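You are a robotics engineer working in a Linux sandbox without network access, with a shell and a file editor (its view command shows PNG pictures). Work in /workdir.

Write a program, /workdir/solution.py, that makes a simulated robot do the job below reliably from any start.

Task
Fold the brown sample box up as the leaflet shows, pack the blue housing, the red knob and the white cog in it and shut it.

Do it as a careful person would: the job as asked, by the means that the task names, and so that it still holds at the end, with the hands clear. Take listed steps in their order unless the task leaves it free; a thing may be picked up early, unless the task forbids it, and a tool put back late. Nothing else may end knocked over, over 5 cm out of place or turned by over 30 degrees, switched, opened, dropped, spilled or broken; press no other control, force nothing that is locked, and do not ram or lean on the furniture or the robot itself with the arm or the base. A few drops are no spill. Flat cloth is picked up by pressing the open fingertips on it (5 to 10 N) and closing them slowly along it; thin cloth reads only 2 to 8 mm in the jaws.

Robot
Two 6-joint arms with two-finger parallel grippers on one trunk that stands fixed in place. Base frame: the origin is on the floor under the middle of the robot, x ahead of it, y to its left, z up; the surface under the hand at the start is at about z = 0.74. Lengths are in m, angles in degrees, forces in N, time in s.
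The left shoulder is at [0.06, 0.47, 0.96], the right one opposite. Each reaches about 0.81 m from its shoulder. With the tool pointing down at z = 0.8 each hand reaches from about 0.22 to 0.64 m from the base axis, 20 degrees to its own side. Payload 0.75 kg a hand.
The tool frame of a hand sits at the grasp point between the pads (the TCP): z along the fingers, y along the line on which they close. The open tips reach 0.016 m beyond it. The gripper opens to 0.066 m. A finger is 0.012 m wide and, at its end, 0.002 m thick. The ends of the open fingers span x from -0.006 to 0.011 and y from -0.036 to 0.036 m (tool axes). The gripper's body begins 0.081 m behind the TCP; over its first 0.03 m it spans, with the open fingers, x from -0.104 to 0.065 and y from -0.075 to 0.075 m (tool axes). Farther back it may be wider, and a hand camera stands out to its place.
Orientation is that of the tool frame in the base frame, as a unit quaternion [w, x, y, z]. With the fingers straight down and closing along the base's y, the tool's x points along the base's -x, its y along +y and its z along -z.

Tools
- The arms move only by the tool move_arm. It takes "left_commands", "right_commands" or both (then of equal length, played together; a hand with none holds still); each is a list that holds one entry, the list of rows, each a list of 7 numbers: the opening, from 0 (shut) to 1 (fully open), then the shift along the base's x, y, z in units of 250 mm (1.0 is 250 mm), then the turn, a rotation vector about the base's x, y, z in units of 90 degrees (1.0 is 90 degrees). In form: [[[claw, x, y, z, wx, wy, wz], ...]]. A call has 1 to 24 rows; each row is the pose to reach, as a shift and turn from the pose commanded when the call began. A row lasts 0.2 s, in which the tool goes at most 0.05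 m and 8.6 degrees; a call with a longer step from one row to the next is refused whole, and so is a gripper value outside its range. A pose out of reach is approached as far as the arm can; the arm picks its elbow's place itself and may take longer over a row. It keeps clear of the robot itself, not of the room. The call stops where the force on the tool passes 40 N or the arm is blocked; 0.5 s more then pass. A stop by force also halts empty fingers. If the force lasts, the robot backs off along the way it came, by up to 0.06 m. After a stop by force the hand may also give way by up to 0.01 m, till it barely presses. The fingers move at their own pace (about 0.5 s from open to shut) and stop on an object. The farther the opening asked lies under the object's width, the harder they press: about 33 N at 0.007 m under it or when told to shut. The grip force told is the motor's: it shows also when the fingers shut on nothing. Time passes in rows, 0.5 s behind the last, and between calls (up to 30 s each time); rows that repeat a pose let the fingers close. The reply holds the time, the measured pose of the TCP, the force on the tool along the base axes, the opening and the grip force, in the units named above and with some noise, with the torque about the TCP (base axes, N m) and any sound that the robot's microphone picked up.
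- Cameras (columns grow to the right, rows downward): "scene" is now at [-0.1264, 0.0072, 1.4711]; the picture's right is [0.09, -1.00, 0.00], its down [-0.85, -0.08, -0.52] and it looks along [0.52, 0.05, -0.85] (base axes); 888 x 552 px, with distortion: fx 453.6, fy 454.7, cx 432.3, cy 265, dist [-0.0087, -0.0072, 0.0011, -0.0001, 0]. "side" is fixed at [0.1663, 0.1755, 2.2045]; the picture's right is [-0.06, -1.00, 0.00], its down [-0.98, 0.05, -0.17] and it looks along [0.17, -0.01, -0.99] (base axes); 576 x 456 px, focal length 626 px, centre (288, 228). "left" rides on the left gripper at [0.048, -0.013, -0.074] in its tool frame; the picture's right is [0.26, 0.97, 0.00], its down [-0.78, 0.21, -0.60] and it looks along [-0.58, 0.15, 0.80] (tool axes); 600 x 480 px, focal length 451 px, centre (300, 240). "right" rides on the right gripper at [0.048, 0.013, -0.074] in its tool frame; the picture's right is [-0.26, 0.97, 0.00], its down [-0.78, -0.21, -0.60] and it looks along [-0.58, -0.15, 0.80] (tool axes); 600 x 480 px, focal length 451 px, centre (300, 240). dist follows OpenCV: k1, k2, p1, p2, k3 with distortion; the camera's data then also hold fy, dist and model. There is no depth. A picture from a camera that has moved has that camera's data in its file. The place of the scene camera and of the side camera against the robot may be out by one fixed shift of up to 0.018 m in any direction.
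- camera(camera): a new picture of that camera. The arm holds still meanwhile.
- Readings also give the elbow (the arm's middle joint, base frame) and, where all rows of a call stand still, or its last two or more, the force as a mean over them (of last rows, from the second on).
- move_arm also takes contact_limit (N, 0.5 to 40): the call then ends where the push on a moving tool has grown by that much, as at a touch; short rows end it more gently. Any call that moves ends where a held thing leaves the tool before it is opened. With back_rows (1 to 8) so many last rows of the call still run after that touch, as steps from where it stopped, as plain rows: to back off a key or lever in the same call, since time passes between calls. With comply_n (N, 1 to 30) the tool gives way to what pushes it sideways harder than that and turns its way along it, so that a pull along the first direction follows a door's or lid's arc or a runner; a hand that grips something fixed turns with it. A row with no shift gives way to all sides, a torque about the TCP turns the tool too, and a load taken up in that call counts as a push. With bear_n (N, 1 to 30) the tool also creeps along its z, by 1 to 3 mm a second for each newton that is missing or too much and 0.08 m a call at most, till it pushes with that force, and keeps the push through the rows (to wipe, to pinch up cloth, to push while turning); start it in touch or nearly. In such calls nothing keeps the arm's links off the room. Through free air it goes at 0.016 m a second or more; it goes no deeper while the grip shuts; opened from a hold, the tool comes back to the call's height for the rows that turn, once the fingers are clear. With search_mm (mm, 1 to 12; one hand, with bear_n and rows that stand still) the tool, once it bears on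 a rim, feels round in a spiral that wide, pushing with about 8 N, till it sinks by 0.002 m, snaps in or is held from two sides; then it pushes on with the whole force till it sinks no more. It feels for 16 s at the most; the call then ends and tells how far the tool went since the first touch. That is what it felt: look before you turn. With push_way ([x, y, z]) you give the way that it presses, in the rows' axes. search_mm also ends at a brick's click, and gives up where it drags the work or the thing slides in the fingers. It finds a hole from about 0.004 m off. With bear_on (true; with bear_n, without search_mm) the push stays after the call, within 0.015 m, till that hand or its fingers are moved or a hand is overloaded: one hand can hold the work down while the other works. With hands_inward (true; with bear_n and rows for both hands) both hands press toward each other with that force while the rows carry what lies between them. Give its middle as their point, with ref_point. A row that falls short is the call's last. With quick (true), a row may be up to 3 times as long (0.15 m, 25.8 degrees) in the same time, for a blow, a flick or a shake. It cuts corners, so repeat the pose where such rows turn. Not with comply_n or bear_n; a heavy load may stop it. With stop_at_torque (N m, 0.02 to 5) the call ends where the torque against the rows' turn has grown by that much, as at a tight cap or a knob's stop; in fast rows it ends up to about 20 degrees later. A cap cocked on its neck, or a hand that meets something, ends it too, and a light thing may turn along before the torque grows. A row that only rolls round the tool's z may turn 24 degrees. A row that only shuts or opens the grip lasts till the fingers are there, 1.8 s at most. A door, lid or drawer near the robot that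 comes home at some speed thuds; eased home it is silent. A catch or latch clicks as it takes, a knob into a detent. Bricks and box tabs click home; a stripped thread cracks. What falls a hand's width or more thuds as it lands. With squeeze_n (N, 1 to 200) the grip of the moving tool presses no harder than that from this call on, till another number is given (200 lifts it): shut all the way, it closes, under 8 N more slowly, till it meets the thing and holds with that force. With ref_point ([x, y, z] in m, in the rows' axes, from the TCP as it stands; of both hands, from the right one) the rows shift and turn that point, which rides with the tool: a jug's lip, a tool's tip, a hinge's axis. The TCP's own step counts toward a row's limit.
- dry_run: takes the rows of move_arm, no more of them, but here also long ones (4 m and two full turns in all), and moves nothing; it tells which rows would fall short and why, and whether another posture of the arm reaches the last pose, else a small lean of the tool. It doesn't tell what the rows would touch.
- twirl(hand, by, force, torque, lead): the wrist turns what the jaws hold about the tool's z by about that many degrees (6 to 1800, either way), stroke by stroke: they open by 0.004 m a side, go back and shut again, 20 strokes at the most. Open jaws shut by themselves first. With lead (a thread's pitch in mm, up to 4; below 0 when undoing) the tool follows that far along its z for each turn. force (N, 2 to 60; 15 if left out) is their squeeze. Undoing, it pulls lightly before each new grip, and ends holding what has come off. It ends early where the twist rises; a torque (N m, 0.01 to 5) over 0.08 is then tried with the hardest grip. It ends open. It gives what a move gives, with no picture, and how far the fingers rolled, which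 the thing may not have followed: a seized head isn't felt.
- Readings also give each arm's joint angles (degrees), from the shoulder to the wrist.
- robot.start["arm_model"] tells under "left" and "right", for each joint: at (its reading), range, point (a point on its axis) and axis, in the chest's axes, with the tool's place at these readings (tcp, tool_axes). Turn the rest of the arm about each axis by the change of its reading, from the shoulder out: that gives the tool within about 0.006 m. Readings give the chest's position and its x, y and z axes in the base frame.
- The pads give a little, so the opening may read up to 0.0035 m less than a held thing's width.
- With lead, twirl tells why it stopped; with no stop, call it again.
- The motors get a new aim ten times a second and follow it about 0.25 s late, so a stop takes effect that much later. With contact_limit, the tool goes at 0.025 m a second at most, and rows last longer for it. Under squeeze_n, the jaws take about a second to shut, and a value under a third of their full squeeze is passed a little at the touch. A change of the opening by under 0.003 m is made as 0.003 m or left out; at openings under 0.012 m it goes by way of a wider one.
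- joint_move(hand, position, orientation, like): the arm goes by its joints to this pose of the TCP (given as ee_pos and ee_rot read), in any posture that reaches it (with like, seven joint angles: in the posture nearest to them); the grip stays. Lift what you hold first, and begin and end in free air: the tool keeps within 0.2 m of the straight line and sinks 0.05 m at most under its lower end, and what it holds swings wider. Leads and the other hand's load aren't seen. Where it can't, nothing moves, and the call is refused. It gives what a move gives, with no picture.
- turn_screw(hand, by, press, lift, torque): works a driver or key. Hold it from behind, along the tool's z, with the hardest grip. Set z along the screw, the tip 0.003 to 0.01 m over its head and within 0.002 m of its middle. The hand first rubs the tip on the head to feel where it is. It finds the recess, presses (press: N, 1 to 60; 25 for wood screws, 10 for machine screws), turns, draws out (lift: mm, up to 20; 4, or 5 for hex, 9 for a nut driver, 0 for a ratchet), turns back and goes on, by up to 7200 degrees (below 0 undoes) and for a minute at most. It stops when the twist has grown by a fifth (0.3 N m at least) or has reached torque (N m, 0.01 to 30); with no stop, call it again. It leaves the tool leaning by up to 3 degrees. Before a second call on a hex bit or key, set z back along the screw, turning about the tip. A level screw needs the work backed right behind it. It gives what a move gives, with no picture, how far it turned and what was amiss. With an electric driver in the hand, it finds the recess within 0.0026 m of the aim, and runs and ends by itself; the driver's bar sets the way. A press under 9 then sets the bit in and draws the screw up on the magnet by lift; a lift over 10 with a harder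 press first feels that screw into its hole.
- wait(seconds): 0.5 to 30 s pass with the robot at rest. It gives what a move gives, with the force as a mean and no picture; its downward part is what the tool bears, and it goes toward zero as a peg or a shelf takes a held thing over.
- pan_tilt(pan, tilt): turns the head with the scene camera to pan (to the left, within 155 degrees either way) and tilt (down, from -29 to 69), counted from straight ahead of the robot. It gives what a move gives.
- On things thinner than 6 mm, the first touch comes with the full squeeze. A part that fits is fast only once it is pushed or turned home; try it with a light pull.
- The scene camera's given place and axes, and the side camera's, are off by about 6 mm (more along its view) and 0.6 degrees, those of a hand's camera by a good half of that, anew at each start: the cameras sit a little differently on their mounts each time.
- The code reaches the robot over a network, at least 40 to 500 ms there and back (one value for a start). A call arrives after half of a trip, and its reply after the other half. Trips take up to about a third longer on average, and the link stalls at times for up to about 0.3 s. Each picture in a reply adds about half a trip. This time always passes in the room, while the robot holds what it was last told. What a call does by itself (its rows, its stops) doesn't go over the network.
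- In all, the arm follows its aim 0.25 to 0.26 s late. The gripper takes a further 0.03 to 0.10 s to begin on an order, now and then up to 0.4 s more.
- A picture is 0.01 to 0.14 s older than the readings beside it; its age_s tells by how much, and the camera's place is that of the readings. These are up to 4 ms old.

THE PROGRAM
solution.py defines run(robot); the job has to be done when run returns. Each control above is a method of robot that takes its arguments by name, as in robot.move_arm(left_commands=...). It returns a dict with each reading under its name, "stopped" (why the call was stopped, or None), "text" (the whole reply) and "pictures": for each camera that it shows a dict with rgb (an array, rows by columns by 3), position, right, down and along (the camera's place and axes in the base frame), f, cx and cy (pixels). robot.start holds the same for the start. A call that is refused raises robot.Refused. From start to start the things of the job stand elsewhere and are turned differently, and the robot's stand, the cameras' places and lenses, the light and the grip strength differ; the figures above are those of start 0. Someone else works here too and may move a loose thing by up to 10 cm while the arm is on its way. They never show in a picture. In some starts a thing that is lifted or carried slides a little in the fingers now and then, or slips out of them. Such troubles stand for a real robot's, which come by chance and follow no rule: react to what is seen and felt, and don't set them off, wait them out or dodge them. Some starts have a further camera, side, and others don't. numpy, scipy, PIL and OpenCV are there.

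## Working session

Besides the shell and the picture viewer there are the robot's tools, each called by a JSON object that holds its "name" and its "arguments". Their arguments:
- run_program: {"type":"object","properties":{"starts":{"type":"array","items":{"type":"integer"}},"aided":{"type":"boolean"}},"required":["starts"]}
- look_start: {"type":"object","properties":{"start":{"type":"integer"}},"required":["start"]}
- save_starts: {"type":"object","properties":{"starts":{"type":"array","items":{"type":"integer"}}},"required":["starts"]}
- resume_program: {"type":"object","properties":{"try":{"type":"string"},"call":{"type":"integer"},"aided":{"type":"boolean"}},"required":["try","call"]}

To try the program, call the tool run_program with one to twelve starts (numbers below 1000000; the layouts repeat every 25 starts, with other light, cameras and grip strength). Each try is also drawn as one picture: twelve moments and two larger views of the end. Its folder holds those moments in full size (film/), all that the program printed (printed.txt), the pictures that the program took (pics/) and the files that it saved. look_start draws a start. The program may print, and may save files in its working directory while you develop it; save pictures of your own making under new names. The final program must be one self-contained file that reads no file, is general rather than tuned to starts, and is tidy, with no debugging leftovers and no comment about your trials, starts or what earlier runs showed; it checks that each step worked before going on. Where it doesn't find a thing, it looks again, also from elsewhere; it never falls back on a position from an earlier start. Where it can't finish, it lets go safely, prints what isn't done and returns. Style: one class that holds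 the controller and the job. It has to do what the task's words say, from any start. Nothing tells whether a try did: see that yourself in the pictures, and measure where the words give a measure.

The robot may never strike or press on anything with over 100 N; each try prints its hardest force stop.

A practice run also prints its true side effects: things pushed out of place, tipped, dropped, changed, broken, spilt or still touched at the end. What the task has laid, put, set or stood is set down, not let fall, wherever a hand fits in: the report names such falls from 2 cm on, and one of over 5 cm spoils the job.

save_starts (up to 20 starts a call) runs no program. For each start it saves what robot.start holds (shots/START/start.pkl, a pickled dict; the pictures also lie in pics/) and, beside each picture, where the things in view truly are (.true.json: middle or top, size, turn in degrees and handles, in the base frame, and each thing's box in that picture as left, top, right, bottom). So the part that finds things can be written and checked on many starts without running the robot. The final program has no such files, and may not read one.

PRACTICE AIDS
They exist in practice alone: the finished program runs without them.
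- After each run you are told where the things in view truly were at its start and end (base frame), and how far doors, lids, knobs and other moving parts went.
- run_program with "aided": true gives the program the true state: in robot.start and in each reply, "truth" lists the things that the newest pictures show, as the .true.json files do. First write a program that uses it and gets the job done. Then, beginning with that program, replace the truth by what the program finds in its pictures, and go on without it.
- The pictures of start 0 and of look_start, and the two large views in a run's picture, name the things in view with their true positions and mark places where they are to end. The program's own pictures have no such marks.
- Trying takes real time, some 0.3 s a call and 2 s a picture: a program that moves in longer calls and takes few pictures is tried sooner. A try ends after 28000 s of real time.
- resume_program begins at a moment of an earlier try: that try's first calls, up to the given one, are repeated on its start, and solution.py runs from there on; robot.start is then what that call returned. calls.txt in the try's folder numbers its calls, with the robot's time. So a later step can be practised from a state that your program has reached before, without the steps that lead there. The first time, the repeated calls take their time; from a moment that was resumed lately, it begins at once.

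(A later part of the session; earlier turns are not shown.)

```bash
cd /workdir && wc -l src/*.py && cat src/a_head.py && cat build.py
```

```text
  261 src/a_head.py
  266 src/b_image.py
  202 src/c_motion.py
   61 src/d_see.py
   68 src/dev.py
  454 src/e_skill.py
 1312 total
"""Folds the sample box, packs the housing, the knob and the cog, and shuts the lid."""
import re
from itertools import product
from types import SimpleNamespace

import cv2
import numpy as np
from scipy.ndimage import map_coordinates
from scipy.spatial.transform import Rotation

HANDS = ('left', 'right')
OTHER = {'left': 'right', 'right': 'left'}
RAD, MM = np.pi / 180, 0.001
UP, NONE = np.array([0, 0, 1.0]), np.zeros(3)
TABLE = 0.74
CARD = 0.003
OPEN = 0.066
TIP = 0.016
DECK = (0.17, 0.83)


def discs(*levels):
    """Points round a turned part, from (diameter, height over its middle) in mm."""
    angles = np.arange(16) * np.pi / 8
    return np.array([(d / 2 * np.cos(a), d / 2 * np.sin(a), z) for d, z in levels for a in angles]) * MM


ITEMS = {'housing': SimpleNamespace(width=0.044, radius=0.04, grip=0.008, place=(0, 32),
                                    shape=np.array(list(product((-33, 33), (-22, 22), (-10, 10)))) * MM),
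         'knob': SimpleNamespace(width=0.032, radius=0.021, grip=0.011, place=(42, -27),
                                 shape=discs((40, -10), (40, -6), (30, 10))),
         'cog': SimpleNamespace(width=0.041, radius=0.021, grip=0.006, place=(-42, -27),
                                shape=discs((41, -10), (41, 0), (16, 10)))}


# ---------------------------------------------------------------- geometry

def unit(v):
    return np.asarray(v, float) / np.linalg.norm(v)


def wrap(a):
    return (a + np.pi) % (2 * np.pi) - np.pi


def rot(v):
    return cv2.Rodrigues(np.asarray(v, float))[0]


def rotvec(R):
    return Rotation.from_matrix(R).as_rotvec()


def rot_z(a):
    c, s = np.cos(a), np.sin(a)
    return np.array([[c, -s, 0], [s, c, 0], [0, 0, 1]])


def rot_y(a):
    c, s = np.cos(a), np.sin(a)
    return np.array([[c, 0, s], [0, 1, 0], [-s, 0, c]])


def frame(z, y):
    """Tool axes with the fingers along z, closing as nearly along y as can be."""
    z = unit(z)
    y = unit(y - z * (y @ z))
    return np.column_stack([np.cross(y, z), y, z])


def aim(heading, lean, roll=0):
    """Tool axes that point down, leaning towards a heading (all in degrees)."""
    return rot_z(heading * RAD) @ rot_y(np.pi - lean * RAD) @ rot_z(roll * RAD)


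def across(out, axis, side, lean, tilt):
    """Tool axes with the jaws across a crease, leaning along it and tilted about it."""
    return rot(axis * tilt * RAD) @ frame(axis * np.tan(lean * RAD) - UP, out * side)


def tip_at(point, R, y=0.0):
    """The TCP that puts the lowest corner of the fingertip at tool y on a point."""
    x = np.interp(R[2, 0], [-0.05, 0.05], [0.0063, -0.0042])
    return point - R @ np.array([x, y, TIP])


def between(stages, parts):
    stages = np.array(stages, float)
    return [a + (b - a) * i / parts for a, b in zip(stages, stages[1:]) for i in range(parts)] + [stages[-1]]


def over(x):
    return np.maximum(x, 0) ** 2


# ---------------------------------------------------------------- the arms

UPPER, FORE, HAND, BEND = 0.30594, 0.3, 0.2, np.arctan2(0.06, 0.3)
STIFFNESS = np.array([80, 265, 250, 72, 140, 10.4])
STICTION = np.array([0.07, 0.32, 0.22, 0.17, 0.22, 0.18]) * RAD
DRAG = np.array([0, 0.78, 0.81, 0, 0, 0]) * RAD
SAG = np.array([0, 1.64, 1.78, 8.3, 4.7, 0]) * RAD
BODY = np.array([(x, y, -92, 14) for x in (-13, 13) for y in range(-63, 64, 21)]
                + [(54, 13, -80, 13), (-85, 0, -120, 32), (-45, 0, -115, 20)]
                + [(0, 0, -130, 30), (0, 0, -165, 30), (0, 0, -200, 36)]) * MM
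FINGER = np.array([(1, 2, 9, 6), (2, 5, -5, 8), (3, 9, -25, 12), (6, 12, -48, 15), (14, 13, -68, 20)]) * MM


def forward(arm, q, jacobian=False):
    H = rot_z(q[0])
    F = H @ rot_y(q[1] + q[2])
    G = F @ rot_z(q[3])
    R = G @ rot_y(q[4]) @ rot_z(q[5])
    elbow = arm.shoulder + UPPER * H @ rot_y(q[1] + BEND)[:, 2]
    wrist = elbow + FORE * F[:, 2]
    p = wrist + HAND * R[:, 2]
    if not jacobian:
        return p, R
    axes = np.array([UP, H[:, 1], H[:, 1], F[:, 2], G[:, 1], R[:, 2]])
    points = np.array([arm.shoulder, arm.shoulder, elbow, wrist, wrist, wrist])
    return np.vstack([np.cross(axes, p - points).T, axes.T])


def inverse(arm, p, R):
    w = p - HAND * R[:, 2] - arm.shoulder
    span = min(np.linalg.norm(w), UPPER + FORE - 1e-4)
    b = np.arccos((span ** 2 - UPPER ** 2 - FORE ** 2) / (2 * UPPER * FORE))
    q0 = np.arctan2(w[1], w[0])
    q1 = np.arctan2(np.hypot(*w[:2]), w[2]) - np.arctan2(FORE * np.sin(b), UPPER + FORE * np.cos(b)) - BEND
    M = (rot_z(q0) @ rot_y(q1 + b + BEND)).T @ R
    return np.array([q0, q1, b + BEND, np.arctan2(M[1, 2], M[0, 2]), np.arccos(np.clip(M[2, 2], -1, 1)),
                     np.arctan2(M[2, 1], -M[2, 0])])


def strain(arm, p, R):
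    """How awkward a pose is for an arm: under 1 is comfortable, over 3 is out of the question."""
    q = inverse(arm, p, R) / RAD
    span = np.linalg.norm(p - HAND * R[:, 2] - arm.shoulder)
    excess = [(span - 0.53) / 0.035, (0.24 - span) / 0.04, (q[1] - 52) / 9, (abs(q[3]) - 110) / 30,
              (32 - q[4]) / 10, (q[4] - 108) / 9, (abs(q[5]) - 135) / 20]
    return over(np.array(excess)).sum() + abs(q[5]) / 900


def hand_balls(arm, p, R, width):
    """Balls (x, y, z, radius) that cover a hand and its forearm; the first four are its fingertips."""
    fingers = np.stack([FINGER + [0, width / 2, 0, 0]] * 2, 1) * [[1, 1, 1, 1], [1, -1, 1, 1]]
    balls = np.vstack([fingers.reshape(-1, 4), BODY * [1, arm.sign, 1, 1]])
    balls[:, :3] = balls[:, :3] @ R.T + p
    q = inverse(arm, p, R)
    back = -(rot_z(q[0]) @ rot_y(q[1] + q[2]))[:, 2]
    wrist = p - HAND * R[:, 2]
    return np.vstack([balls, [[*(wrist + back * d), r] for d, r in ((.05, .04), (.1, .04), (.16, .03), (.22, .03))]])


def ball_gap(a, b):
    if not len(b):
        return np.full(len(a), 1.0)
    return (np.linalg.norm(a[:, None, :3] - b[None, :, :3], axis=2) - a[:, None, 3] - b[None, :, 3]).min(1)


# ---------------------------------------------------------------- the blank

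def rectangle(u0, u1, v0, v1):
    return [(u0, v0), (u1, v0), (u1, v1), (u0, v1)]


def blank_panels():
    """name: (parent, outline, a point of the crease, its axis), flat, in mm; v runs towards the lid."""
    panels = {
        'base': (None, rectangle(-91.5, 91.5, -81.6, 81.6), None, None),
        'front wall': ('base', rectangle(-91.5, 91.5, -134.8, -81.6), (0, -81.6), (-1, 0)),
        'wall top': ('front wall', rectangle(-89, 89, -141.6, -134.8), (0, -134.8), (-1, 0)),
        'inner wall': ('wall top', [(85.5, -191), (88.5, -141.6), (-88.5, -141.6), (-85.5, -191)], (0, -141.6), (-1, 0)),
        'back wall': ('base', rectangle(-90, 90, 81.6, 134.5), (0, 81.6), (1, 0)),
        'lid': ('back wall', rectangle(-87, 87, 134.5, 287.5), (0, 134.5), (1, 0)),
        'lid flap': ('lid', [(82, 287.5), (70, 331), (-70, 331), (-82, 287.5)], (0, 287.5), (1, 0))}
    ear = [(93, 78.2), (143, 78.2), (143, 118), (133, 137), (93, 137)]
    wing = [(87, 139), (98, 143), (110, 153), (122, 170), (132, 189), (132, 262), (87, 279)]
    for name, s in (('left ', -1), ('right ', 1)):
        def mirrored(outline, t=1):
            return [(u * s, v * t) for u, v in outline][::s * t]
        panels[name + 'side'] = ('base', mirrored(rectangle(91.5, 144.5, -78.2, 78.2)), (91.5 * s, 0), (0, -s))
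        panels[name + 'front ear'] = (name + 'side', mirrored(ear, -1), (0, -78.2), (-1, 0))
        panels[name + 'back ear'] = (name + 'side', mirrored(ear), (0, 78.2), (1, 0))
        panels[name + 'lid wing'] = ('lid', mirrored(wing), (87 * s, 0), (0, -s))
    return panels


def edge_lines(outline):
    """Outward normals and offsets of a convex outline, padded to seven."""
    d = np.roll(outline, -1, 0) - outline
    normals = np.c_[d[:, 1], -d[:, 0]] / np.linalg.norm(d, axis=1)[:, None]
    return np.resize(np.c_[normals, (outline * normals).sum(1)], (7, 3))


PANELS = blank_panels()
NAMES = list(PANELS)
INDEX = {name: i for i, name in enumerate(NAMES)}
OUTLINES = [np.array(PANELS[name][1]) * MM for name in NAMES]
LINES = np.array([edge_lines(outline) for outline in OUTLINES])
FRONT = ('front wall', 'wall top', 'inner wall')
SIDE = SimpleNamespace(length=53, spots=(-30, 30, -50, 50, -65, 65), hold=('base', (-30, -10, 10, 30), range(-60, 61, 20)))
WING = SimpleNamespace(length=45, spots=(235, 250, 215, 200), hold=('lid', (-30, -10, 10, 30), range(150, 271, 24)))
FLAPS = {'left side': SIDE, 'right side': SIDE, 'left lid wing': WING, 'right lid wing': WING,
         'inner wall': SimpleNamespace(length=49.4, spots=(0, 15, -15), hold=('base', (-30, 0, 30), (-20, 10, 35, 55))),
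         'lid flap': SimpleNamespace(length=43.5, spots=(0, 25, -25, 45, -45),
                                     hold=('lid', (-45, -20, 0, 20, 45), (150, 170, 190, 210)))}
POSE, ANGLES, SHAPE = slice(0, 3), slice(3, 17), slice(0, 17)
JOINTS = {'left': slice(17, 23), 'right': slice(23, 29)}
HEAD = slice(29, 35)


def slot(name):
    """Where the state holds the angle of a panel's crease."""
    return 2 + INDEX[name]


def bent(x, angles):
    """A copy of the state with some creases at other angles (degrees)."""
    x = x.copy()
    for name, angle in angles.items():
        x[slot(name)] = angle * RAD
    return x


def panel_frames(x):
    """For each panel the turn and the shift that take its flat coordinates to the base frame."""
    turns, shifts = [rot_z(x[2])], [np.array([x[0], x[1], TABLE + CARD / 2])]
    for name in NAMES[1:]:
        parent, _, point, axis = PANELS[name]
        R, t = turns[INDEX[parent]], shifts[INDEX[parent]]
        fold, c = rot(np.array([*axis, 0]) * x[slot(name)]), np.array([*point, 0]) * MM
        turns.append(R @ fold)
        shifts.append(t + R @ (c - fold @ c))
    return np.array(turns), np.array(shifts)


def on_panel(x, name, u, v, z=0.0):
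    """Where a point of a panel (flat coordinates, mm) is."""
    turns, shifts = panel_frames(x)
    return turns[INDEX[name]] @ np.array([u, v, z]) * MM + shifts[INDEX[name]]


def crease(x, name, along):
    """A point of a panel's crease, the way from there to its edge, its outer normal and the crease's axis."""
    _, _, point, axis = PANELS[name]
    turns, shifts = panel_frames(x)
    R, axis = turns[INDEX[name]], np.array([*axis, 0.0])
    c = (np.array([*point, 0]) + np.abs(axis) * along) * MM
    return R @ c + shifts[INDEX[name]], R @ np.cross(UP, axis), -R[:, 2], R @ axis


def flat_depth(xy):
    """How far points (panels x points x 2) lie outside each panel's outline."""
    return (np.einsum('pnk,pek->pne', xy, LINES[:, :, :2]) - LINES[:, None, :, 2]).max(2)


def card_gap(frames, balls):
    local = np.einsum('pnj,pjk->pnk', balls[None, :, :3] - frames[1][:, None], frames[0])
    distance = np.hypot(np.maximum(flat_depth(local[..., :2]), 0), local[..., 2])
    return distance.min(0) - CARD / 2 - balls[:, 3]
import sys,base64,glob,pickle
"""build.py script.py TO [run FROM]"""
src=''.join(open(f).read() for f in sorted(glob.glob('src/[a-f]_*.py')))
state=None; FROM=None
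if len(sys.argv)>3:
    FROM=sys.argv[4]; f=glob.glob(f'runs/{sys.argv[3]}*/state_{FROM}.pkl')[0]; raw=open(f,'rb').read(); state=base64.b64encode(raw).decode()
    print(f,'call',pickle.loads(raw)['calls'])
open('solution.py','w').write(src+open('src/dev.py').read()+f'\nSTATE={state!r}\nVERBOSE=False\nFROM={FROM!r}\nTO={sys.argv[2]!r}\n'+open(sys.argv[1]).read())
```

```bash
cd /workdir && cat src/b_image.py
```

```text
def cut_edges(step=0.004):
    """Points along the blank's cut edges: their panels, flat coordinates and outward normals."""
    rows = []
    for i, outline in enumerate(OUTLINES):
        for a, b in zip(outline, np.roll(outline, -1, 0)):
            count = max(1, int(np.linalg.norm(b - a) / step))
            normal = unit([b[1] - a[1], a[0] - b[0]])
            points = a + np.outer((np.arange(count) + 0.5) / count, b - a)
            beyond = np.broadcast_to(points + normal * 3e-4, (len(NAMES), count, 2))
            rows += [(i, *p, 0, *normal, 0) for p in points[(flat_depth(beyond) > 0).all(0)]]
    rows = np.array(rows)
    return rows[:, 0].astype(int), rows[:, 1:4], rows[:, 4:]


EDGE_PANELS, EDGE_POINTS, EDGE_NORMALS = cut_edges()


def on_edges(frames, points=EDGE_POINTS):
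    return np.einsum('nij,nj->ni', frames[0][EDGE_PANELS], points) + frames[1][EDGE_PANELS]


def first_hit(frames, eye, points):
    """The share of the way from the eye to each point at which card is met, and the panel that is met."""
    turns, shifts = frames
    start = np.einsum('pj,pjk->pk', eye - shifts, turns)[:, None]
    way = (points - eye) @ turns
    slope = np.where(np.abs(way[..., 2]) < 1e-9, 1e-9, way[..., 2])
    share = (np.sign(start[..., 2]) * CARD / 2 - start[..., 2]) / slope
    share[(share <= 0) | (flat_depth(start[..., :2] + share[..., None] * way[..., :2]) > 0)] = np.inf
    return share.min(0), np.where(np.isfinite(share.min(0)), share.argmin(0), -1)


# ---------------------------------------------------------------- pictures

def camera_axes(picture):
    u, _, vt = np.linalg.svd(np.column_stack([picture['right'], picture['down'], picture['along']]))
    return u @ vt


def project(picture, eye, axes, points):
    d = (points - eye) @ axes
    z = np.maximum(d[:, 2], 1e-3)
    x, y = d[:, 0] / z, d[:, 1] / z
    if picture.get('dist') is not None:
        k1, k2, p1, p2, k3 = picture['dist']
        r2 = np.minimum(x * x + y * y, 3)
        k = 1 + r2 * (k1 + r2 * (k2 + r2 * k3))
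        x, y = x * k + 2 * p1 * x * y + p2 * (r2 + 2 * x * x), y * k + p1 * (r2 + 2 * y * y) + 2 * p2 * x * y
    return np.c_[picture['cx'] + picture['f'] * x, picture['cy'] + picture.get('fy', picture['f']) * y]


def rays(picture, axes, pixels):
    lens = np.array([[picture['f'], 0, picture['cx']], [0, picture.get('fy', picture['f']), picture['cy']], [0, 0, 1]])
    flat = cv2.undistortPoints(np.array(pixels, float).reshape(-1, 1, 2), lens, np.array(picture.get('dist') or [0.0] * 5))
    return np.c_[flat[:, 0], np.ones(len(flat))] @ axes.T


def on_level(eye, ways, height):
    """Where lines from the eye meet a level."""
    return eye + ways * ((height - eye[2]) / np.minimum(ways[:, 2], -1e-6))[:, None]


def tints(rgb):
    """Pictures of what tells the things apart: colours, and the dark lines that the card's cut edges make."""
    r, g, b = cv2.split(cv2.GaussianBlur(rgb.astype(np.float32), (0, 0), 0.8))
    brown, around = r - b - np.abs(r + b - 2 * g), cv2.GaussianBlur(r, (0, 0), 2.5)
    low, high = np.minimum(np.minimum(r, g), b), np.maximum(np.maximum(r, g), b)
    grey = high - low < 0.28 * high
    return SimpleNamespace(
        brown=brown, card=np.clip((brown / (r + g + b + 40) - 0.06) / 0.025, -1, 1),
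        line=np.clip((around - r) / (around + 10), -0.2, 0.2), light=low * grey,
        mat=(g > 1.5 * r + 8) & (g > 0.85 * b), housing=(b > 1.8 * r + 12) & (b > 1.3 * g),
        knob=(r > 1.9 * np.maximum(g, b)) & (g < 1.45 * b + 6) & (r > 35))


def find_edges(image, pixels, normals, reach, mask=None, ridge=False):
    """The steepest fall (or highest ridge) of an image along each normal within reach of each pixel, and its height."""
    steps = np.arange(-reach - 1.5, reach + 1.6, 0.5)
    line = pixels[:, None] + normals[:, None] * steps[None, :, None]
    at = [line[..., 1], line[..., 0]]
    values = map_coordinates(image, at, order=1, cval=np.nan)
    if mask is not None:
        values[map_coordinates(mask, at, order=0) > 0] = np.nan
    fall = np.nan_to_num(values[:, 2:-2] if ridge else values[:, :-4] - values[:, 4:])
    peak, rows = fall.argmax(1), np.arange(len(fall))
    k = np.clip(peak, 1, fall.shape[1] - 2)
    a, b, c = fall[rows, k - 1], fall[rows, k], fall[rows, k + 1]
    shift = steps[k + 2] + 0.25 * np.clip((a - c) / np.minimum(a - 2 * b + c, -1e-6), -1, 1)
    return pixels + normals * shift[:, None], b * (peak == k)


def across_line(tangents):
    return np.c_[tangents[:, 1], -tangents[:, 0]] / (np.linalg.norm(tangents, axis=1)[:, None] + 1e-12)


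def robust_fit(residuals, x, prior, information, scale, free):
    for _ in range(3):
        r = residuals(x)
        slopes = np.zeros((len(r), len(x)))
        for k in free:
            slopes[:, k] = (residuals(x + 1e-5 * np.eye(len(x))[k]) - r) / 1e-5
        weight = 1 / (scale ** 2 + r ** 2) / (1 + (r / scale / 2) ** 2)
        total = slopes.T @ (slopes * weight[:, None]) + information
        x = x - np.linalg.solve(total, slopes.T @ (weight * r) + information @ (x - prior))
    return x, total, r


def finger_edges(width):
    """Points on the fingers' outlines as a hand camera sees them, and the outlines' directions (tool axes)."""
    points, directions, half = [], [], width / 2 / MM + 0.37
    for s in (1, -1):
        a, b, c = np.array([[6.3, s * half, 16], [-4.2, s * half, 16], [6.3, s * (half + 0.84), 16]])
        for p, q, count in ((b, a, 8), (b + [-3.25, 0, -25], b, 12), (c, c + [5.25, s * 10.25, -25], 12)):
            points += [p + t * (q - p) for t in np.linspace(0.15, 0.85, count)]
            directions += [s * unit(q - p)] * count
    return np.array(points) * MM, np.array(directions)


def finger_mask(picture, mount, width):
    mask = np.zeros(picture['rgb'].shape[:2], np.uint8)
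    slices = ((16, -4.2, 6.3, 1), (-35, -11, 18, 23), (-50, -13, 28, 35))
    for s in (1, -1):
        hull = np.array([(x, s * (width / 2 / MM + y), z) for z, x0, x1, y1 in slices for x in (x0, x1) for y in (0, y1)])
        cv2.fillConvexPoly(mask, cv2.convexHull(project(picture, *mount, hull * MM).astype(np.int32)), 1)
    return cv2.dilate(mask, np.ones((9, 9)))


def fit_mount(picture, mount, width):
    """Where a hand camera truly sits, from the dark fingers before the card; None if they are not made out."""
    image = -cv2.GaussianBlur(picture['rgb'][..., 0].astype(np.float32), (0, 0), 1.0)
    points, directions = finger_edges(width)
    information = np.diag(1 / np.array([0.003, 0.003, 0.006, 0.006, 0.006, 0.006]) ** 2)

    def moved(m):
        return mount[0] + mount[1] @ m[:3], mount[1] @ rot(m[3:])

    m = np.zeros(6)
    for reach in (50, 40, 30, 20, 14, 10, 7, 5, 4, 3):
        pixels = project(picture, *moved(m), points)
        normals = across_line(project(picture, *moved(m), points + directions * 1e-4) - pixels)
        found, height = find_edges(image, pixels, normals, reach)
        seen = height > 10
        m, _, r = robust_fit(lambda m: ((project(picture, *moved(m), points) - found) * normals).sum(1)[seen],
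                             m, np.zeros(6), information, max(1, reach / 4), range(6))
    return moved(m) if seen.mean() > 0.7 and np.median(np.abs(r)) < 0.8 else None


# ---------------------------------------------------------------- the table seen from above

CELL = 0.002
MAP_X, MAP_Y = np.arange(0.1, 0.9, CELL), np.arange(-0.76, 0.76, CELL)


def top_view(picture, eye, axes):
    """The tints of a picture laid out on the table: rows along x, columns along y."""
    points = np.stack(np.broadcast_arrays(MAP_X[:, None], MAP_Y, TABLE), -1)
    pixels = project(picture, eye, axes, points.reshape(-1, 3)).astype(np.float32).reshape(*points.shape[:2], 2)
    view = SimpleNamespace(**{key: cv2.remap(image.astype(np.float32), pixels, None, cv2.INTER_LINEAR)
                              for key, image in vars(tints(picture['rgb'])).items()})
    view.eye, view.rim = eye, eye[0] + (DECK[0] - eye[0]) * (eye[2] - TABLE) / (eye[2] - DECK[1]) + 0.008
    view.card[MAP_X < view.rim] = 0
    view.dark = np.median(view.light[100:250, 150:-150][view.light[100:250, 150:-150] > 0])
    return view


def cells(eye, points):
    """Where points appear in the top view (column, row)."""
    return (on_level(eye, points - eye, TABLE)[:, 1::-1] - [MAP_Y[0], MAP_X[0]]) / CELL


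def silhouette(view, frames):
    mask = np.zeros(view.card.shape, np.uint8)
    for outline, R, t in zip(OUTLINES, *frames):
        cv2.fillConvexPoly(mask, (cells(view.eye, outline @ R[:, :2].T + t) * 8).astype(np.int32), 1, shift=3)
    return mask


def agreement(view, x):
    """How well a state explains the brown area and the dark lines of a top view."""
    frames = panel_frames(x)
    rim = on_edges(frames)
    facing = ((on_edges(frames, EDGE_POINTS + EDGE_NORMALS) - rim) * (view.eye - rim)).sum(1) > 0.3
    rim = rim[facing]
    rim = rim[first_hit(frames, view.eye, rim)[0] > 0.99]
    lines = map_coordinates(view.line, cells(view.eye, rim).T[::-1], order=1)
    return view.card.sum(where=silhouette(view, frames) > 0) + 40 * (lines - 0.03).sum()


def best_pose(view, x, turns):
    """The state with the box turned and shifted to where its silhouette covers the most card."""
    card, found = cv2.copyMakeBorder(view.card[::2, ::2], 50, 0, 0, 0, cv2.BORDER_CONSTANT), []
    for turn in turns:
        y = x.copy()
        y[2] = wrap(x[2] + turn * RAD)
        mask = silhouette(view, panel_frames(y))[::2, ::2]
        column, row, width, height = cv2.boundingRect(mask)
        template = mask[row:row + height, column:column + width].astype(np.float32)
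        _, score, _, at = cv2.minMaxLoc(cv2.matchTemplate(card, template, cv2.TM_CCORR))
        y[:2] += np.array([at[1] - 50 - row, at[0] - column]) * 2 * CELL
        found.append((score, y))
    return max(found, key=lambda entry: entry[0])[1]


def best_bend(view, x, way, steps, toll):
    """The state with some creases turned together along a way (name: share) as the view bears out best."""
    def tried(step):
        return bent(x, {name: np.clip(x[slot(name)] / RAD + share * step, -20 * ('ear' in name), 160)
                        for name, share in way.items()})

    return tried(max(steps, key=lambda step: agreement(view, tried(step)) - toll * min(abs(step), 30)))


def find_leaflet(view):
    """The middle of the leaflet's foot, the way it faces and its half width; None if it is not seen."""
    paper = cv2.morphologyEx((view.light > 1.7 * view.dark).astype(np.uint8), cv2.MORPH_CLOSE, np.ones((5, 5)))
    paper[(MAP_X < 0.35) | (MAP_X > 0.78)] = 0
    paper[:, np.abs(MAP_Y) > 0.55] = 0
    contours = cv2.findContours(paper, cv2.RETR_EXTERNAL, cv2.CHAIN_APPROX_SIMPLE)[0]
    hulls = [cv2.convexHull(contour)[:, 0, ::-1] * CELL + [MAP_X[0], MAP_Y[0]] for contour in contours
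             if cv2.contourArea(contour) * CELL ** 2 > 0.008]
    if not hulls:
        return None
    hull = min(hulls, key=lambda hull: hull[:, 0].min())
    hull = cv2.approxPolyDP(hull.astype(np.float32), 0.006, True)[:, 0]
    a, b = max(zip(hull, np.roll(hull, -1, 0)), key=lambda side: abs(side[0][1] - side[1][1]) - 5 * sum(side)[0])
    along = np.r_[(b - a) * np.sign(b[1] - a[1]), 0]
    return np.r_[(a + b) / 2, TABLE], np.cross(UP, unit(along)), np.linalg.norm(along) / 2 + 0.015


def find_table_edge(view):
    """The x from which on there is surely table: its bright front edge, or else where the deck hides it."""
    rows = (MAP_X > view.rim - 0.01) & (MAP_X < 0.32)
    bright = np.percentile(view.light[rows, 180:-180], 60, axis=1) > 1.2 * view.dark
    return MAP_X[rows][bright].max() + 0.002 if bright.any() else view.rim - 0.015


def find_item(name, picture, eye, axes, near=None):
    """An item's middle and heading from its colour and size in a picture; None if it is not seen."""
    tint, kind = tints(picture['rgb']), ITEMS[name]
    dark = np.percentile(tint.light[tint.light > 0], 40)
    mask = (tint.light > 1.65 * dark if name == 'cog' else getattr(tint, name)).astype(np.uint8)
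    best, least = None, 0.45
    for contour in cv2.findContours(mask, cv2.RETR_EXTERNAL, cv2.CHAIN_APPROX_SIMPLE)[0]:
        hull, area = cv2.convexHull(contour), cv2.contourArea(contour)
        if area < 60 or area < 0.7 * cv2.contourArea(hull):
            continue
        column, row, width, height = cv2.boundingRect(hull)
        seen = on_level(eye, rays(picture, axes, hull), TABLE + 0.01)
        centre = (seen.min(0) + seen.max(0)) / 2
        if (tint.mat[max(row - 8, 0):row + height + 8, max(column - 8, 0):column + width + 8].mean() > 0.3
                or not (0.1 < centre[0] < 0.78 and abs(centre[1]) < 0.68) or np.ptp(seen, axis=0).max() > 0.14):
            continue
        blob = seen[:, :2].astype(np.float32)
        for yaw in np.arange(0, 180, 4 if name == 'housing' else 180) * RAD:
            model = on_level(eye, kind.shape @ rot_z(yaw).T + centre - eye, TABLE + 0.01)
            shift = (seen.min(0) + seen.max(0) - model.min(0) - model.max(0)) / 2
            model = cv2.convexHull((model + shift)[:, :2].astype(np.float32) * 1000)
            common = cv2.intersectConvexConvex(model, blob * 1000)[0]
            misfit = 1 - common / (cv2.contourArea(model) + cv2.contourArea(blob * 1000) - common)
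            if near is not None:
                misfit += max(np.linalg.norm(centre - near) - 0.05, 0)
            if misfit < least:
                best, least = SimpleNamespace(centre=centre + shift, yaw=yaw, radius=kind.radius, misfit=misfit), misfit
    return best
```

```bash
cd /workdir && cat src/c_motion.py src/d_see.py
```

```text
# ---------------------------------------------------------------- the job

class BoxPacker:
    """Drives both arms, keeps an estimate of the box and of the arms' errors, and does the job."""

    def __init__(self, robot):
        self.robot = robot
        self.arms = {hand: SimpleNamespace(sign=sign, shoulder=np.array([0.06, -0.47 * sign, 0.96]), bias=np.zeros(6),
                                           way=np.zeros(6), push=NONE, at=NONE, parked=False, lost=True)
                     for hand, sign in zip(HANDS, (-1, 1))}
        self.x = np.zeros(35)
        self.spread = np.diag(np.r_[0.005, 0.005, 0.02, [1e-4] * 14, [0.01, 0.015, 0.015, 0.03, 0.03, 0.05] * 2,
                                    0.006, 0.006, 0.012, 0.01, 0.01, 0.01] ** 2)
        self.items = {}
        self.leaflet = (np.array([0.62, 0, TABLE]), np.array([-1.0, 0, 0]), 0.25)
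        self.read(robot.start)
        for hand, arm in self.arms.items():
            picture = robot.start['pictures'].get(hand) or self.picture(hand)
            p, R = arm.read
            arm.mount = ((np.array(picture['position']) - p) @ R, R.T @ camera_axes(picture))
            arm.opening = min(arm.width, OPEN)
            self.adopt(hand)

    # ------------------------------------------------------------ moving

    def read(self, reply):
        for hand, arm in self.arms.items():
            w, *xyz = reply[hand + '_ee_rot']
            arm.read = np.array(reply[hand + '_ee_pos']), Rotation.from_quat([*xyz, w]).as_matrix()
            arm.q = inverse(arm, *arm.read)
            arm.width = reply[hand + '_gripper_width']
            arm.force = np.array(reply[hand + '_force'])
        return reply

    def picture(self, camera):
        return self.robot.camera(camera=camera)['pictures'][camera]

    def pose(self, hand):
        """Where the tool truly is, as far as is known."""
        arm = self.arms[hand]
        return forward(arm, arm.q + self.x[JOINTS[hand]])

    def adopt(self, hand):
        """Takes the measured pose as the commanded one, as the robot does after a stop."""
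        arm = self.arms[hand]
        arm.sent, arm.aim, arm.push, arm.lost = arm.read, arm.q.copy(), NONE, True
        arm.p, arm.R = self.pose(hand)

    def command(self, hand, p, R, push):
        """The pose to send so that the soft arm, with its friction and sag, gets to p, R and pushes so."""
        arm = self.arms[hand]
        q = inverse(arm, p, R) - self.x[JOINTS[hand]]
        arm.way = np.clip(arm.way + (q - arm.aim) / (0.1 * RAD), -1, 1)
        arm.aim = q
        jacobian = forward(arm, q, True)
        upper, fore = UPPER * np.sin(q[1] + BEND), FORE * np.sin(q[1] + q[2])
        load = np.array([0, 2 * upper + fore, fore, 0, 0, 0]) + 0.06 * jacobian[3:].T @ np.cross(UP, R[:, 2])
        give = jacobian.T @ np.r_[push, np.cross(R @ arm.at, push)] / STIFFNESS
        return forward(arm, q + arm.bias + (STICTION + DRAG * np.abs(load)) * arm.way - SAG * load + give)

    def move(self, hand, waypoints, step=0.035, turn=7, hold=0, loose=True, **options):
        """Runs a hand through waypoints (TCP, axes, opening, push); what is None or left out stays as it is."""
        arm = self.arms[hand]
        arm.parked = False
        rows = [(*arm.sent, arm.opening)]
        for waypoint in waypoints:
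            p0, R0, w0, f0 = start = arm.p, arm.R, arm.opening, arm.push
            p1, R1, w1, f1 = [old if new is None else new for old, new in zip(start, (*waypoint, None, None, None))]
            swing = rotvec(R1 @ R0.T)
            count = int(max(np.linalg.norm(p1 - p0) / step, np.linalg.norm(swing) / RAD / turn) - 1e-6) + 1
            for t in np.arange(1, count + 1) / count:
                p, R = self.command(hand, p0 + (p1 - p0) * t, rot(swing * t) @ R0, f0 + (f1 - f0) * t)
                last_p, last_R, _ = rows[-1]
                change = rotvec(R @ last_R.T)
                parts = int(max(np.linalg.norm(p - last_p) / 0.049, np.linalg.norm(change) / RAD / 8.5)) + 1
                rows += [(last_p + (p - last_p) * s, rot(change * s) @ last_R, w0 + (w1 - w0) * t)
                         for s in np.arange(1, parts + 1) / parts]
            arm.p, arm.R, arm.opening, arm.push = p1, R1, w1, f1
        rows = rows[1:] + [rows[-1]] * hold
        while rows:
            part, rows = rows[:24], rows[24:]
            commands = [[float(np.clip(w / OPEN, 0, 1)), *((p - arm.sent[0]) / 0.25).tolist(),
                         *(rotvec(R @ arm.sent[1].T) / (np.pi / 2)).tolist()] for p, R, w in part]
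            reply = self.read(self.robot.move_arm(**{hand + '_commands': [commands]}, **options))
            arm.sent, stop = part[-1][:2], reply['stopped'] or ''
            if loose and 'left the tool' in stop:
                row = re.search(r'row (\d+)', stop)
                done = int(np.clip(int(row[1]), 1, len(part))) if row else len(part)
                arm.sent, rows = part[done - 1][:2], part[done:] + rows
                for each in OTHER[hand], hand:
                    self.anchor(each)
            elif stop or 'out of reach' in reply['text']:
                for each in HANDS:
                    self.adopt(each)
                arm.opening = arm.width
                raise RuntimeError(f"the {hand} hand was stopped: {stop or 'out of reach'}")

    def go(self, hand, p=None, R=None, opening=None, push=None, **options):
        self.move(hand, [(p, R, opening, push)], **options)

    def rise(self, hand, height, **options):
        self.go(hand, self.arms[hand].p + UP * height, push=NONE, **options)

    def settle(self, hand):
        """Learns what is left of the arm's resting error in free air and takes it out."""
        arm = self.arms[hand]
        for _ in range(2):
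            if np.linalg.norm(self.pose(hand)[0] - arm.p) < MM:
                break
            error = arm.aim - arm.q
            off = np.abs(error) > 0.08 * RAD
            arm.bias += error * off * (np.abs(arm.way) > 0.99)
            arm.way[off] = np.sign(error[off])
            self.go(hand, hold=1)

    def resisted(self, hand):
        """The share of its push that the hand meets; in free air the soft arm moves on instead."""
        arm = self.arms[hand]
        jacobian = forward(arm, arm.aim, True)
        torque = jacobian.T @ np.r_[arm.push, np.cross(arm.R @ arm.at, arm.push)]
        return 1 - (arm.q - arm.aim) @ torque / (torque @ (torque / STIFFNESS))

    def anchor(self, hand):
        """Sends the commanded pose as an absolute one, since a stop makes the robot forget it."""
        arm = self.arms[hand]
        p, R = arm.sent
        x, y, z, w = Rotation.from_matrix(R).as_quat()
        q = inverse(arm, p, R) / RAD * [arm.sign, 1, 1, arm.sign, 1, arm.sign]
        self.read(self.robot.joint_move(hand=hand, position=p.tolist(), orientation=[w, x, y, z],
                                        like=[q[0], q[1], 0, *q[2:]]))
        arm.lost = False

    # ------------------------------------------------------------ choosing poses

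    def balls(self, hand, keys=None):
        """The room a hand takes up now, or over some key poses."""
        arm = self.arms[hand]
        return np.vstack([hand_balls(arm, *key[:3]) for key in keys or [(arm.p, arm.R, arm.opening)]])

    def room(self, balls, others=()):
        """The free room round each ball: to the table, the deck, the leaflet, the items and other balls."""
        centre, radius = balls[:, :3], balls[:, 3]
        deck = np.hypot(np.maximum(centre[:, 0] - 0.17, 0), np.maximum(centre[:, 2] - 0.83, 0)) - 0.014
        foot, facing, half = self.leaflet
        leaflet = np.hypot(np.maximum((centre - foot) @ (facing + 0.35 * UP) / 1.06, 0),
                           np.maximum(np.abs((centre - foot) @ np.cross(UP, facing)) - half, 0))
        items = np.array([[*item.centre, item.radius] for item in self.items.values()])
        return np.minimum.reduce([centre[:, 2] - TABLE - radius, deck - radius, leaflet - radius,
                                  ball_gap(balls, items), ball_gap(balls, others) - 0.012])

    def clearance(self, balls, others=()):
        return min(self.room(balls, others).min(), card_gap(panel_frames(self.x), balls).min())

    def choose(self, keys, dislike, others=(), touching=0.016, limit=np.inf, **choices):
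        """The best mix of choices, by its dislike and by reach and clearance at its key poses."""
        options = [SimpleNamespace(**dict(zip(choices, mix))) for mix in product(*choices.values())]
        best, least = None, limit
        for option in sorted(options, key=dislike):
            arm, worst = self.arms[option.hand], 0
            if dislike(option) >= least:
                break
            for p, R, width, x in keys(option):
                balls = hand_balls(arm, p, R, width)[4:]
                card = card_gap(panel_frames(x), balls)
                gaps = np.array([self.room(balls, others).min(), card[6:].min(), card[:6].min() + touching])
                worst = max(worst, strain(arm, p, R) + over((0.012 - gaps) / 0.009).sum())
                if dislike(option) + worst >= least:
                    break
            else:
                best, least = option, dislike(option) + worst
                best.cost = least
        return best

    def travel(self, hand, p, R, opening):
        """Takes a free hand to a pose by its joints, over whatever is in the way."""
        arm, others = self.arms[hand], self.balls(OTHER[hand])
        routes = []
        for leave, arrive in sorted(product((0, 0.04, 0.09, 0.15, 0.22), repeat=2), key=sum):
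            q0, q1 = inverse(arm, arm.p + UP * leave, arm.R), inverse(arm, p + UP * arrive, R)
            count = int((np.abs(q1 - q0) / RAD / [4, 5, 6, 8, 8, 8]).max()) + 1
            route = [(*forward(arm, q0 + (q1 - q0) * t), arm.opening + (opening - arm.opening) * t)
                     for t in np.linspace(0, 1, count + 1)]
            gap = min(self.clearance(hand_balls(arm, *key), others) for key in route)
            routes.append((gap, route))
            if gap > 0.02:
                break
        route = max(routes, key=lambda entry: entry[0])[1]
        self.move(hand, [(*key, NONE) for key in route] + [(p, R)], step=0.045, turn=8.4, hold=1, squeeze_n=200)
        if arm.lost:
            self.anchor(hand)

    def park(self, hand):
        arm = self.arms[hand]
        if not arm.parked:
            self.travel(hand, np.array([0.3, -0.42 * arm.sign, 0.95]), aim(12 * arm.sign, 0), arm.opening)
            arm.parked = True

    def heading(self, hand, p):
        d = p - self.arms[hand].shoulder
        return np.arctan2(d[1], d[0]) / RAD

    # ------------------------------------------------------------ seeing

    def loosen(self, part, by):
        i = np.arange(len(self.x))[part]
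        self.spread[i, i] += np.square(by)

    def viewpoint(self, camera, picture, x):
        if camera == 'scene':
            axes = camera_axes(picture)
            return np.array(picture['position']) + axes @ x[HEAD][:3], axes @ rot(x[HEAD][3:])
        arm = self.arms[camera]
        p, R = forward(arm, arm.q + x[JOINTS[camera]])
        return p + R @ arm.mount[0], R @ arm.mount[1]

    def calibrate(self, hand):
        arm = self.arms[hand]

        def keys(o):
            p = on_panel(self.x, 'base', 0, o.v, 90)
            return [(p, aim(self.heading(hand, p), o.lean), OPEN, self.x)]

        o = self.choose(keys, lambda o: abs(o.v - 50) / 300 + o.lean / 30, hand=[hand], v=(-60, 0, 60, 120, 200),
                        lean=(0, 10, 20, 30))
        self.travel(hand, *keys(o)[0][:3])
        picture = self.picture(hand)
        arm.mount = fit_mount(picture, arm.mount, arm.width) or arm.mount
        self.look(hand, picture)

    def look(self, camera, picture=None, reaches=(40, 28, 20, 12, 8, 5, 4, 3)):
        picture = picture or self.picture(camera)
        image, mask = brownness(picture['rgb']), None
        if camera in HANDS:
            self.loosen(JOINTS[camera], np.array([0.15, 0.2, 0.2, 0.3, 0.3, 0.3]) * RAD)
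            mask = finger_mask(picture, self.arms[camera].mount, self.arms[camera].width)
        samples = SAMPLES[SAMPLES[:, 7] == 0]
        panel, x, information = samples[:, 0].astype(int), self.x.copy(), np.linalg.inv(self.spread)

        def world(x, points):
            turns, shifts = panel_frames(x)
            return np.einsum('nij,nj->ni', turns[panel], points) + shifts[panel]

        free = [k for k in np.r_[SHAPE, JOINTS.get(camera, HEAD)] if self.spread[k, k] > 1e-7]
        for reach in reaches:
            eye, axes = self.viewpoint(camera, picture, x)
            frames = panel_frames(x)
            face = np.sign(((eye - frames[1]) * frames[0][:, :, 2]).sum(1))[panel]
            points = samples[:, 1:4] + np.outer(face, UP * CARD / 2)
            rim, beyond = world(x, points), world(x, points + samples[:, 4:7] * 0.005)
            pixels = project(picture, eye, axes, rim)
            normals = across_line(project(picture, eye, axes, world(x, points + np.cross(UP, samples[:, 4:7]) * 1e-4)) - pixels)
            normals *= np.sign(((project(picture, eye, axes, beyond) - pixels) * normals).sum(1))[:, None]
            found, height = find_edges(image, pixels, normals, reach, mask)
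            seen = ((height > 15) & ((rim - eye) @ axes[:, 2] > 0.03) & (first_hit(frames, eye, rim)[0] > 0.98)
                    & (first_hit(frames, eye, beyond)[1] < 0))
            x, total, r = robust_fit(
                lambda x: ((project(picture, *self.viewpoint(camera, picture, x), world(x, points)) - found) * normals).sum(1)[seen],
                x, self.x, information, max(2, reach / 4), free)
        self.x, self.spread = x, np.linalg.inv(total)
        for hand, arm in self.arms.items():
            arm.p, arm.R = forward(arm, arm.aim + x[JOINTS[hand]])
```

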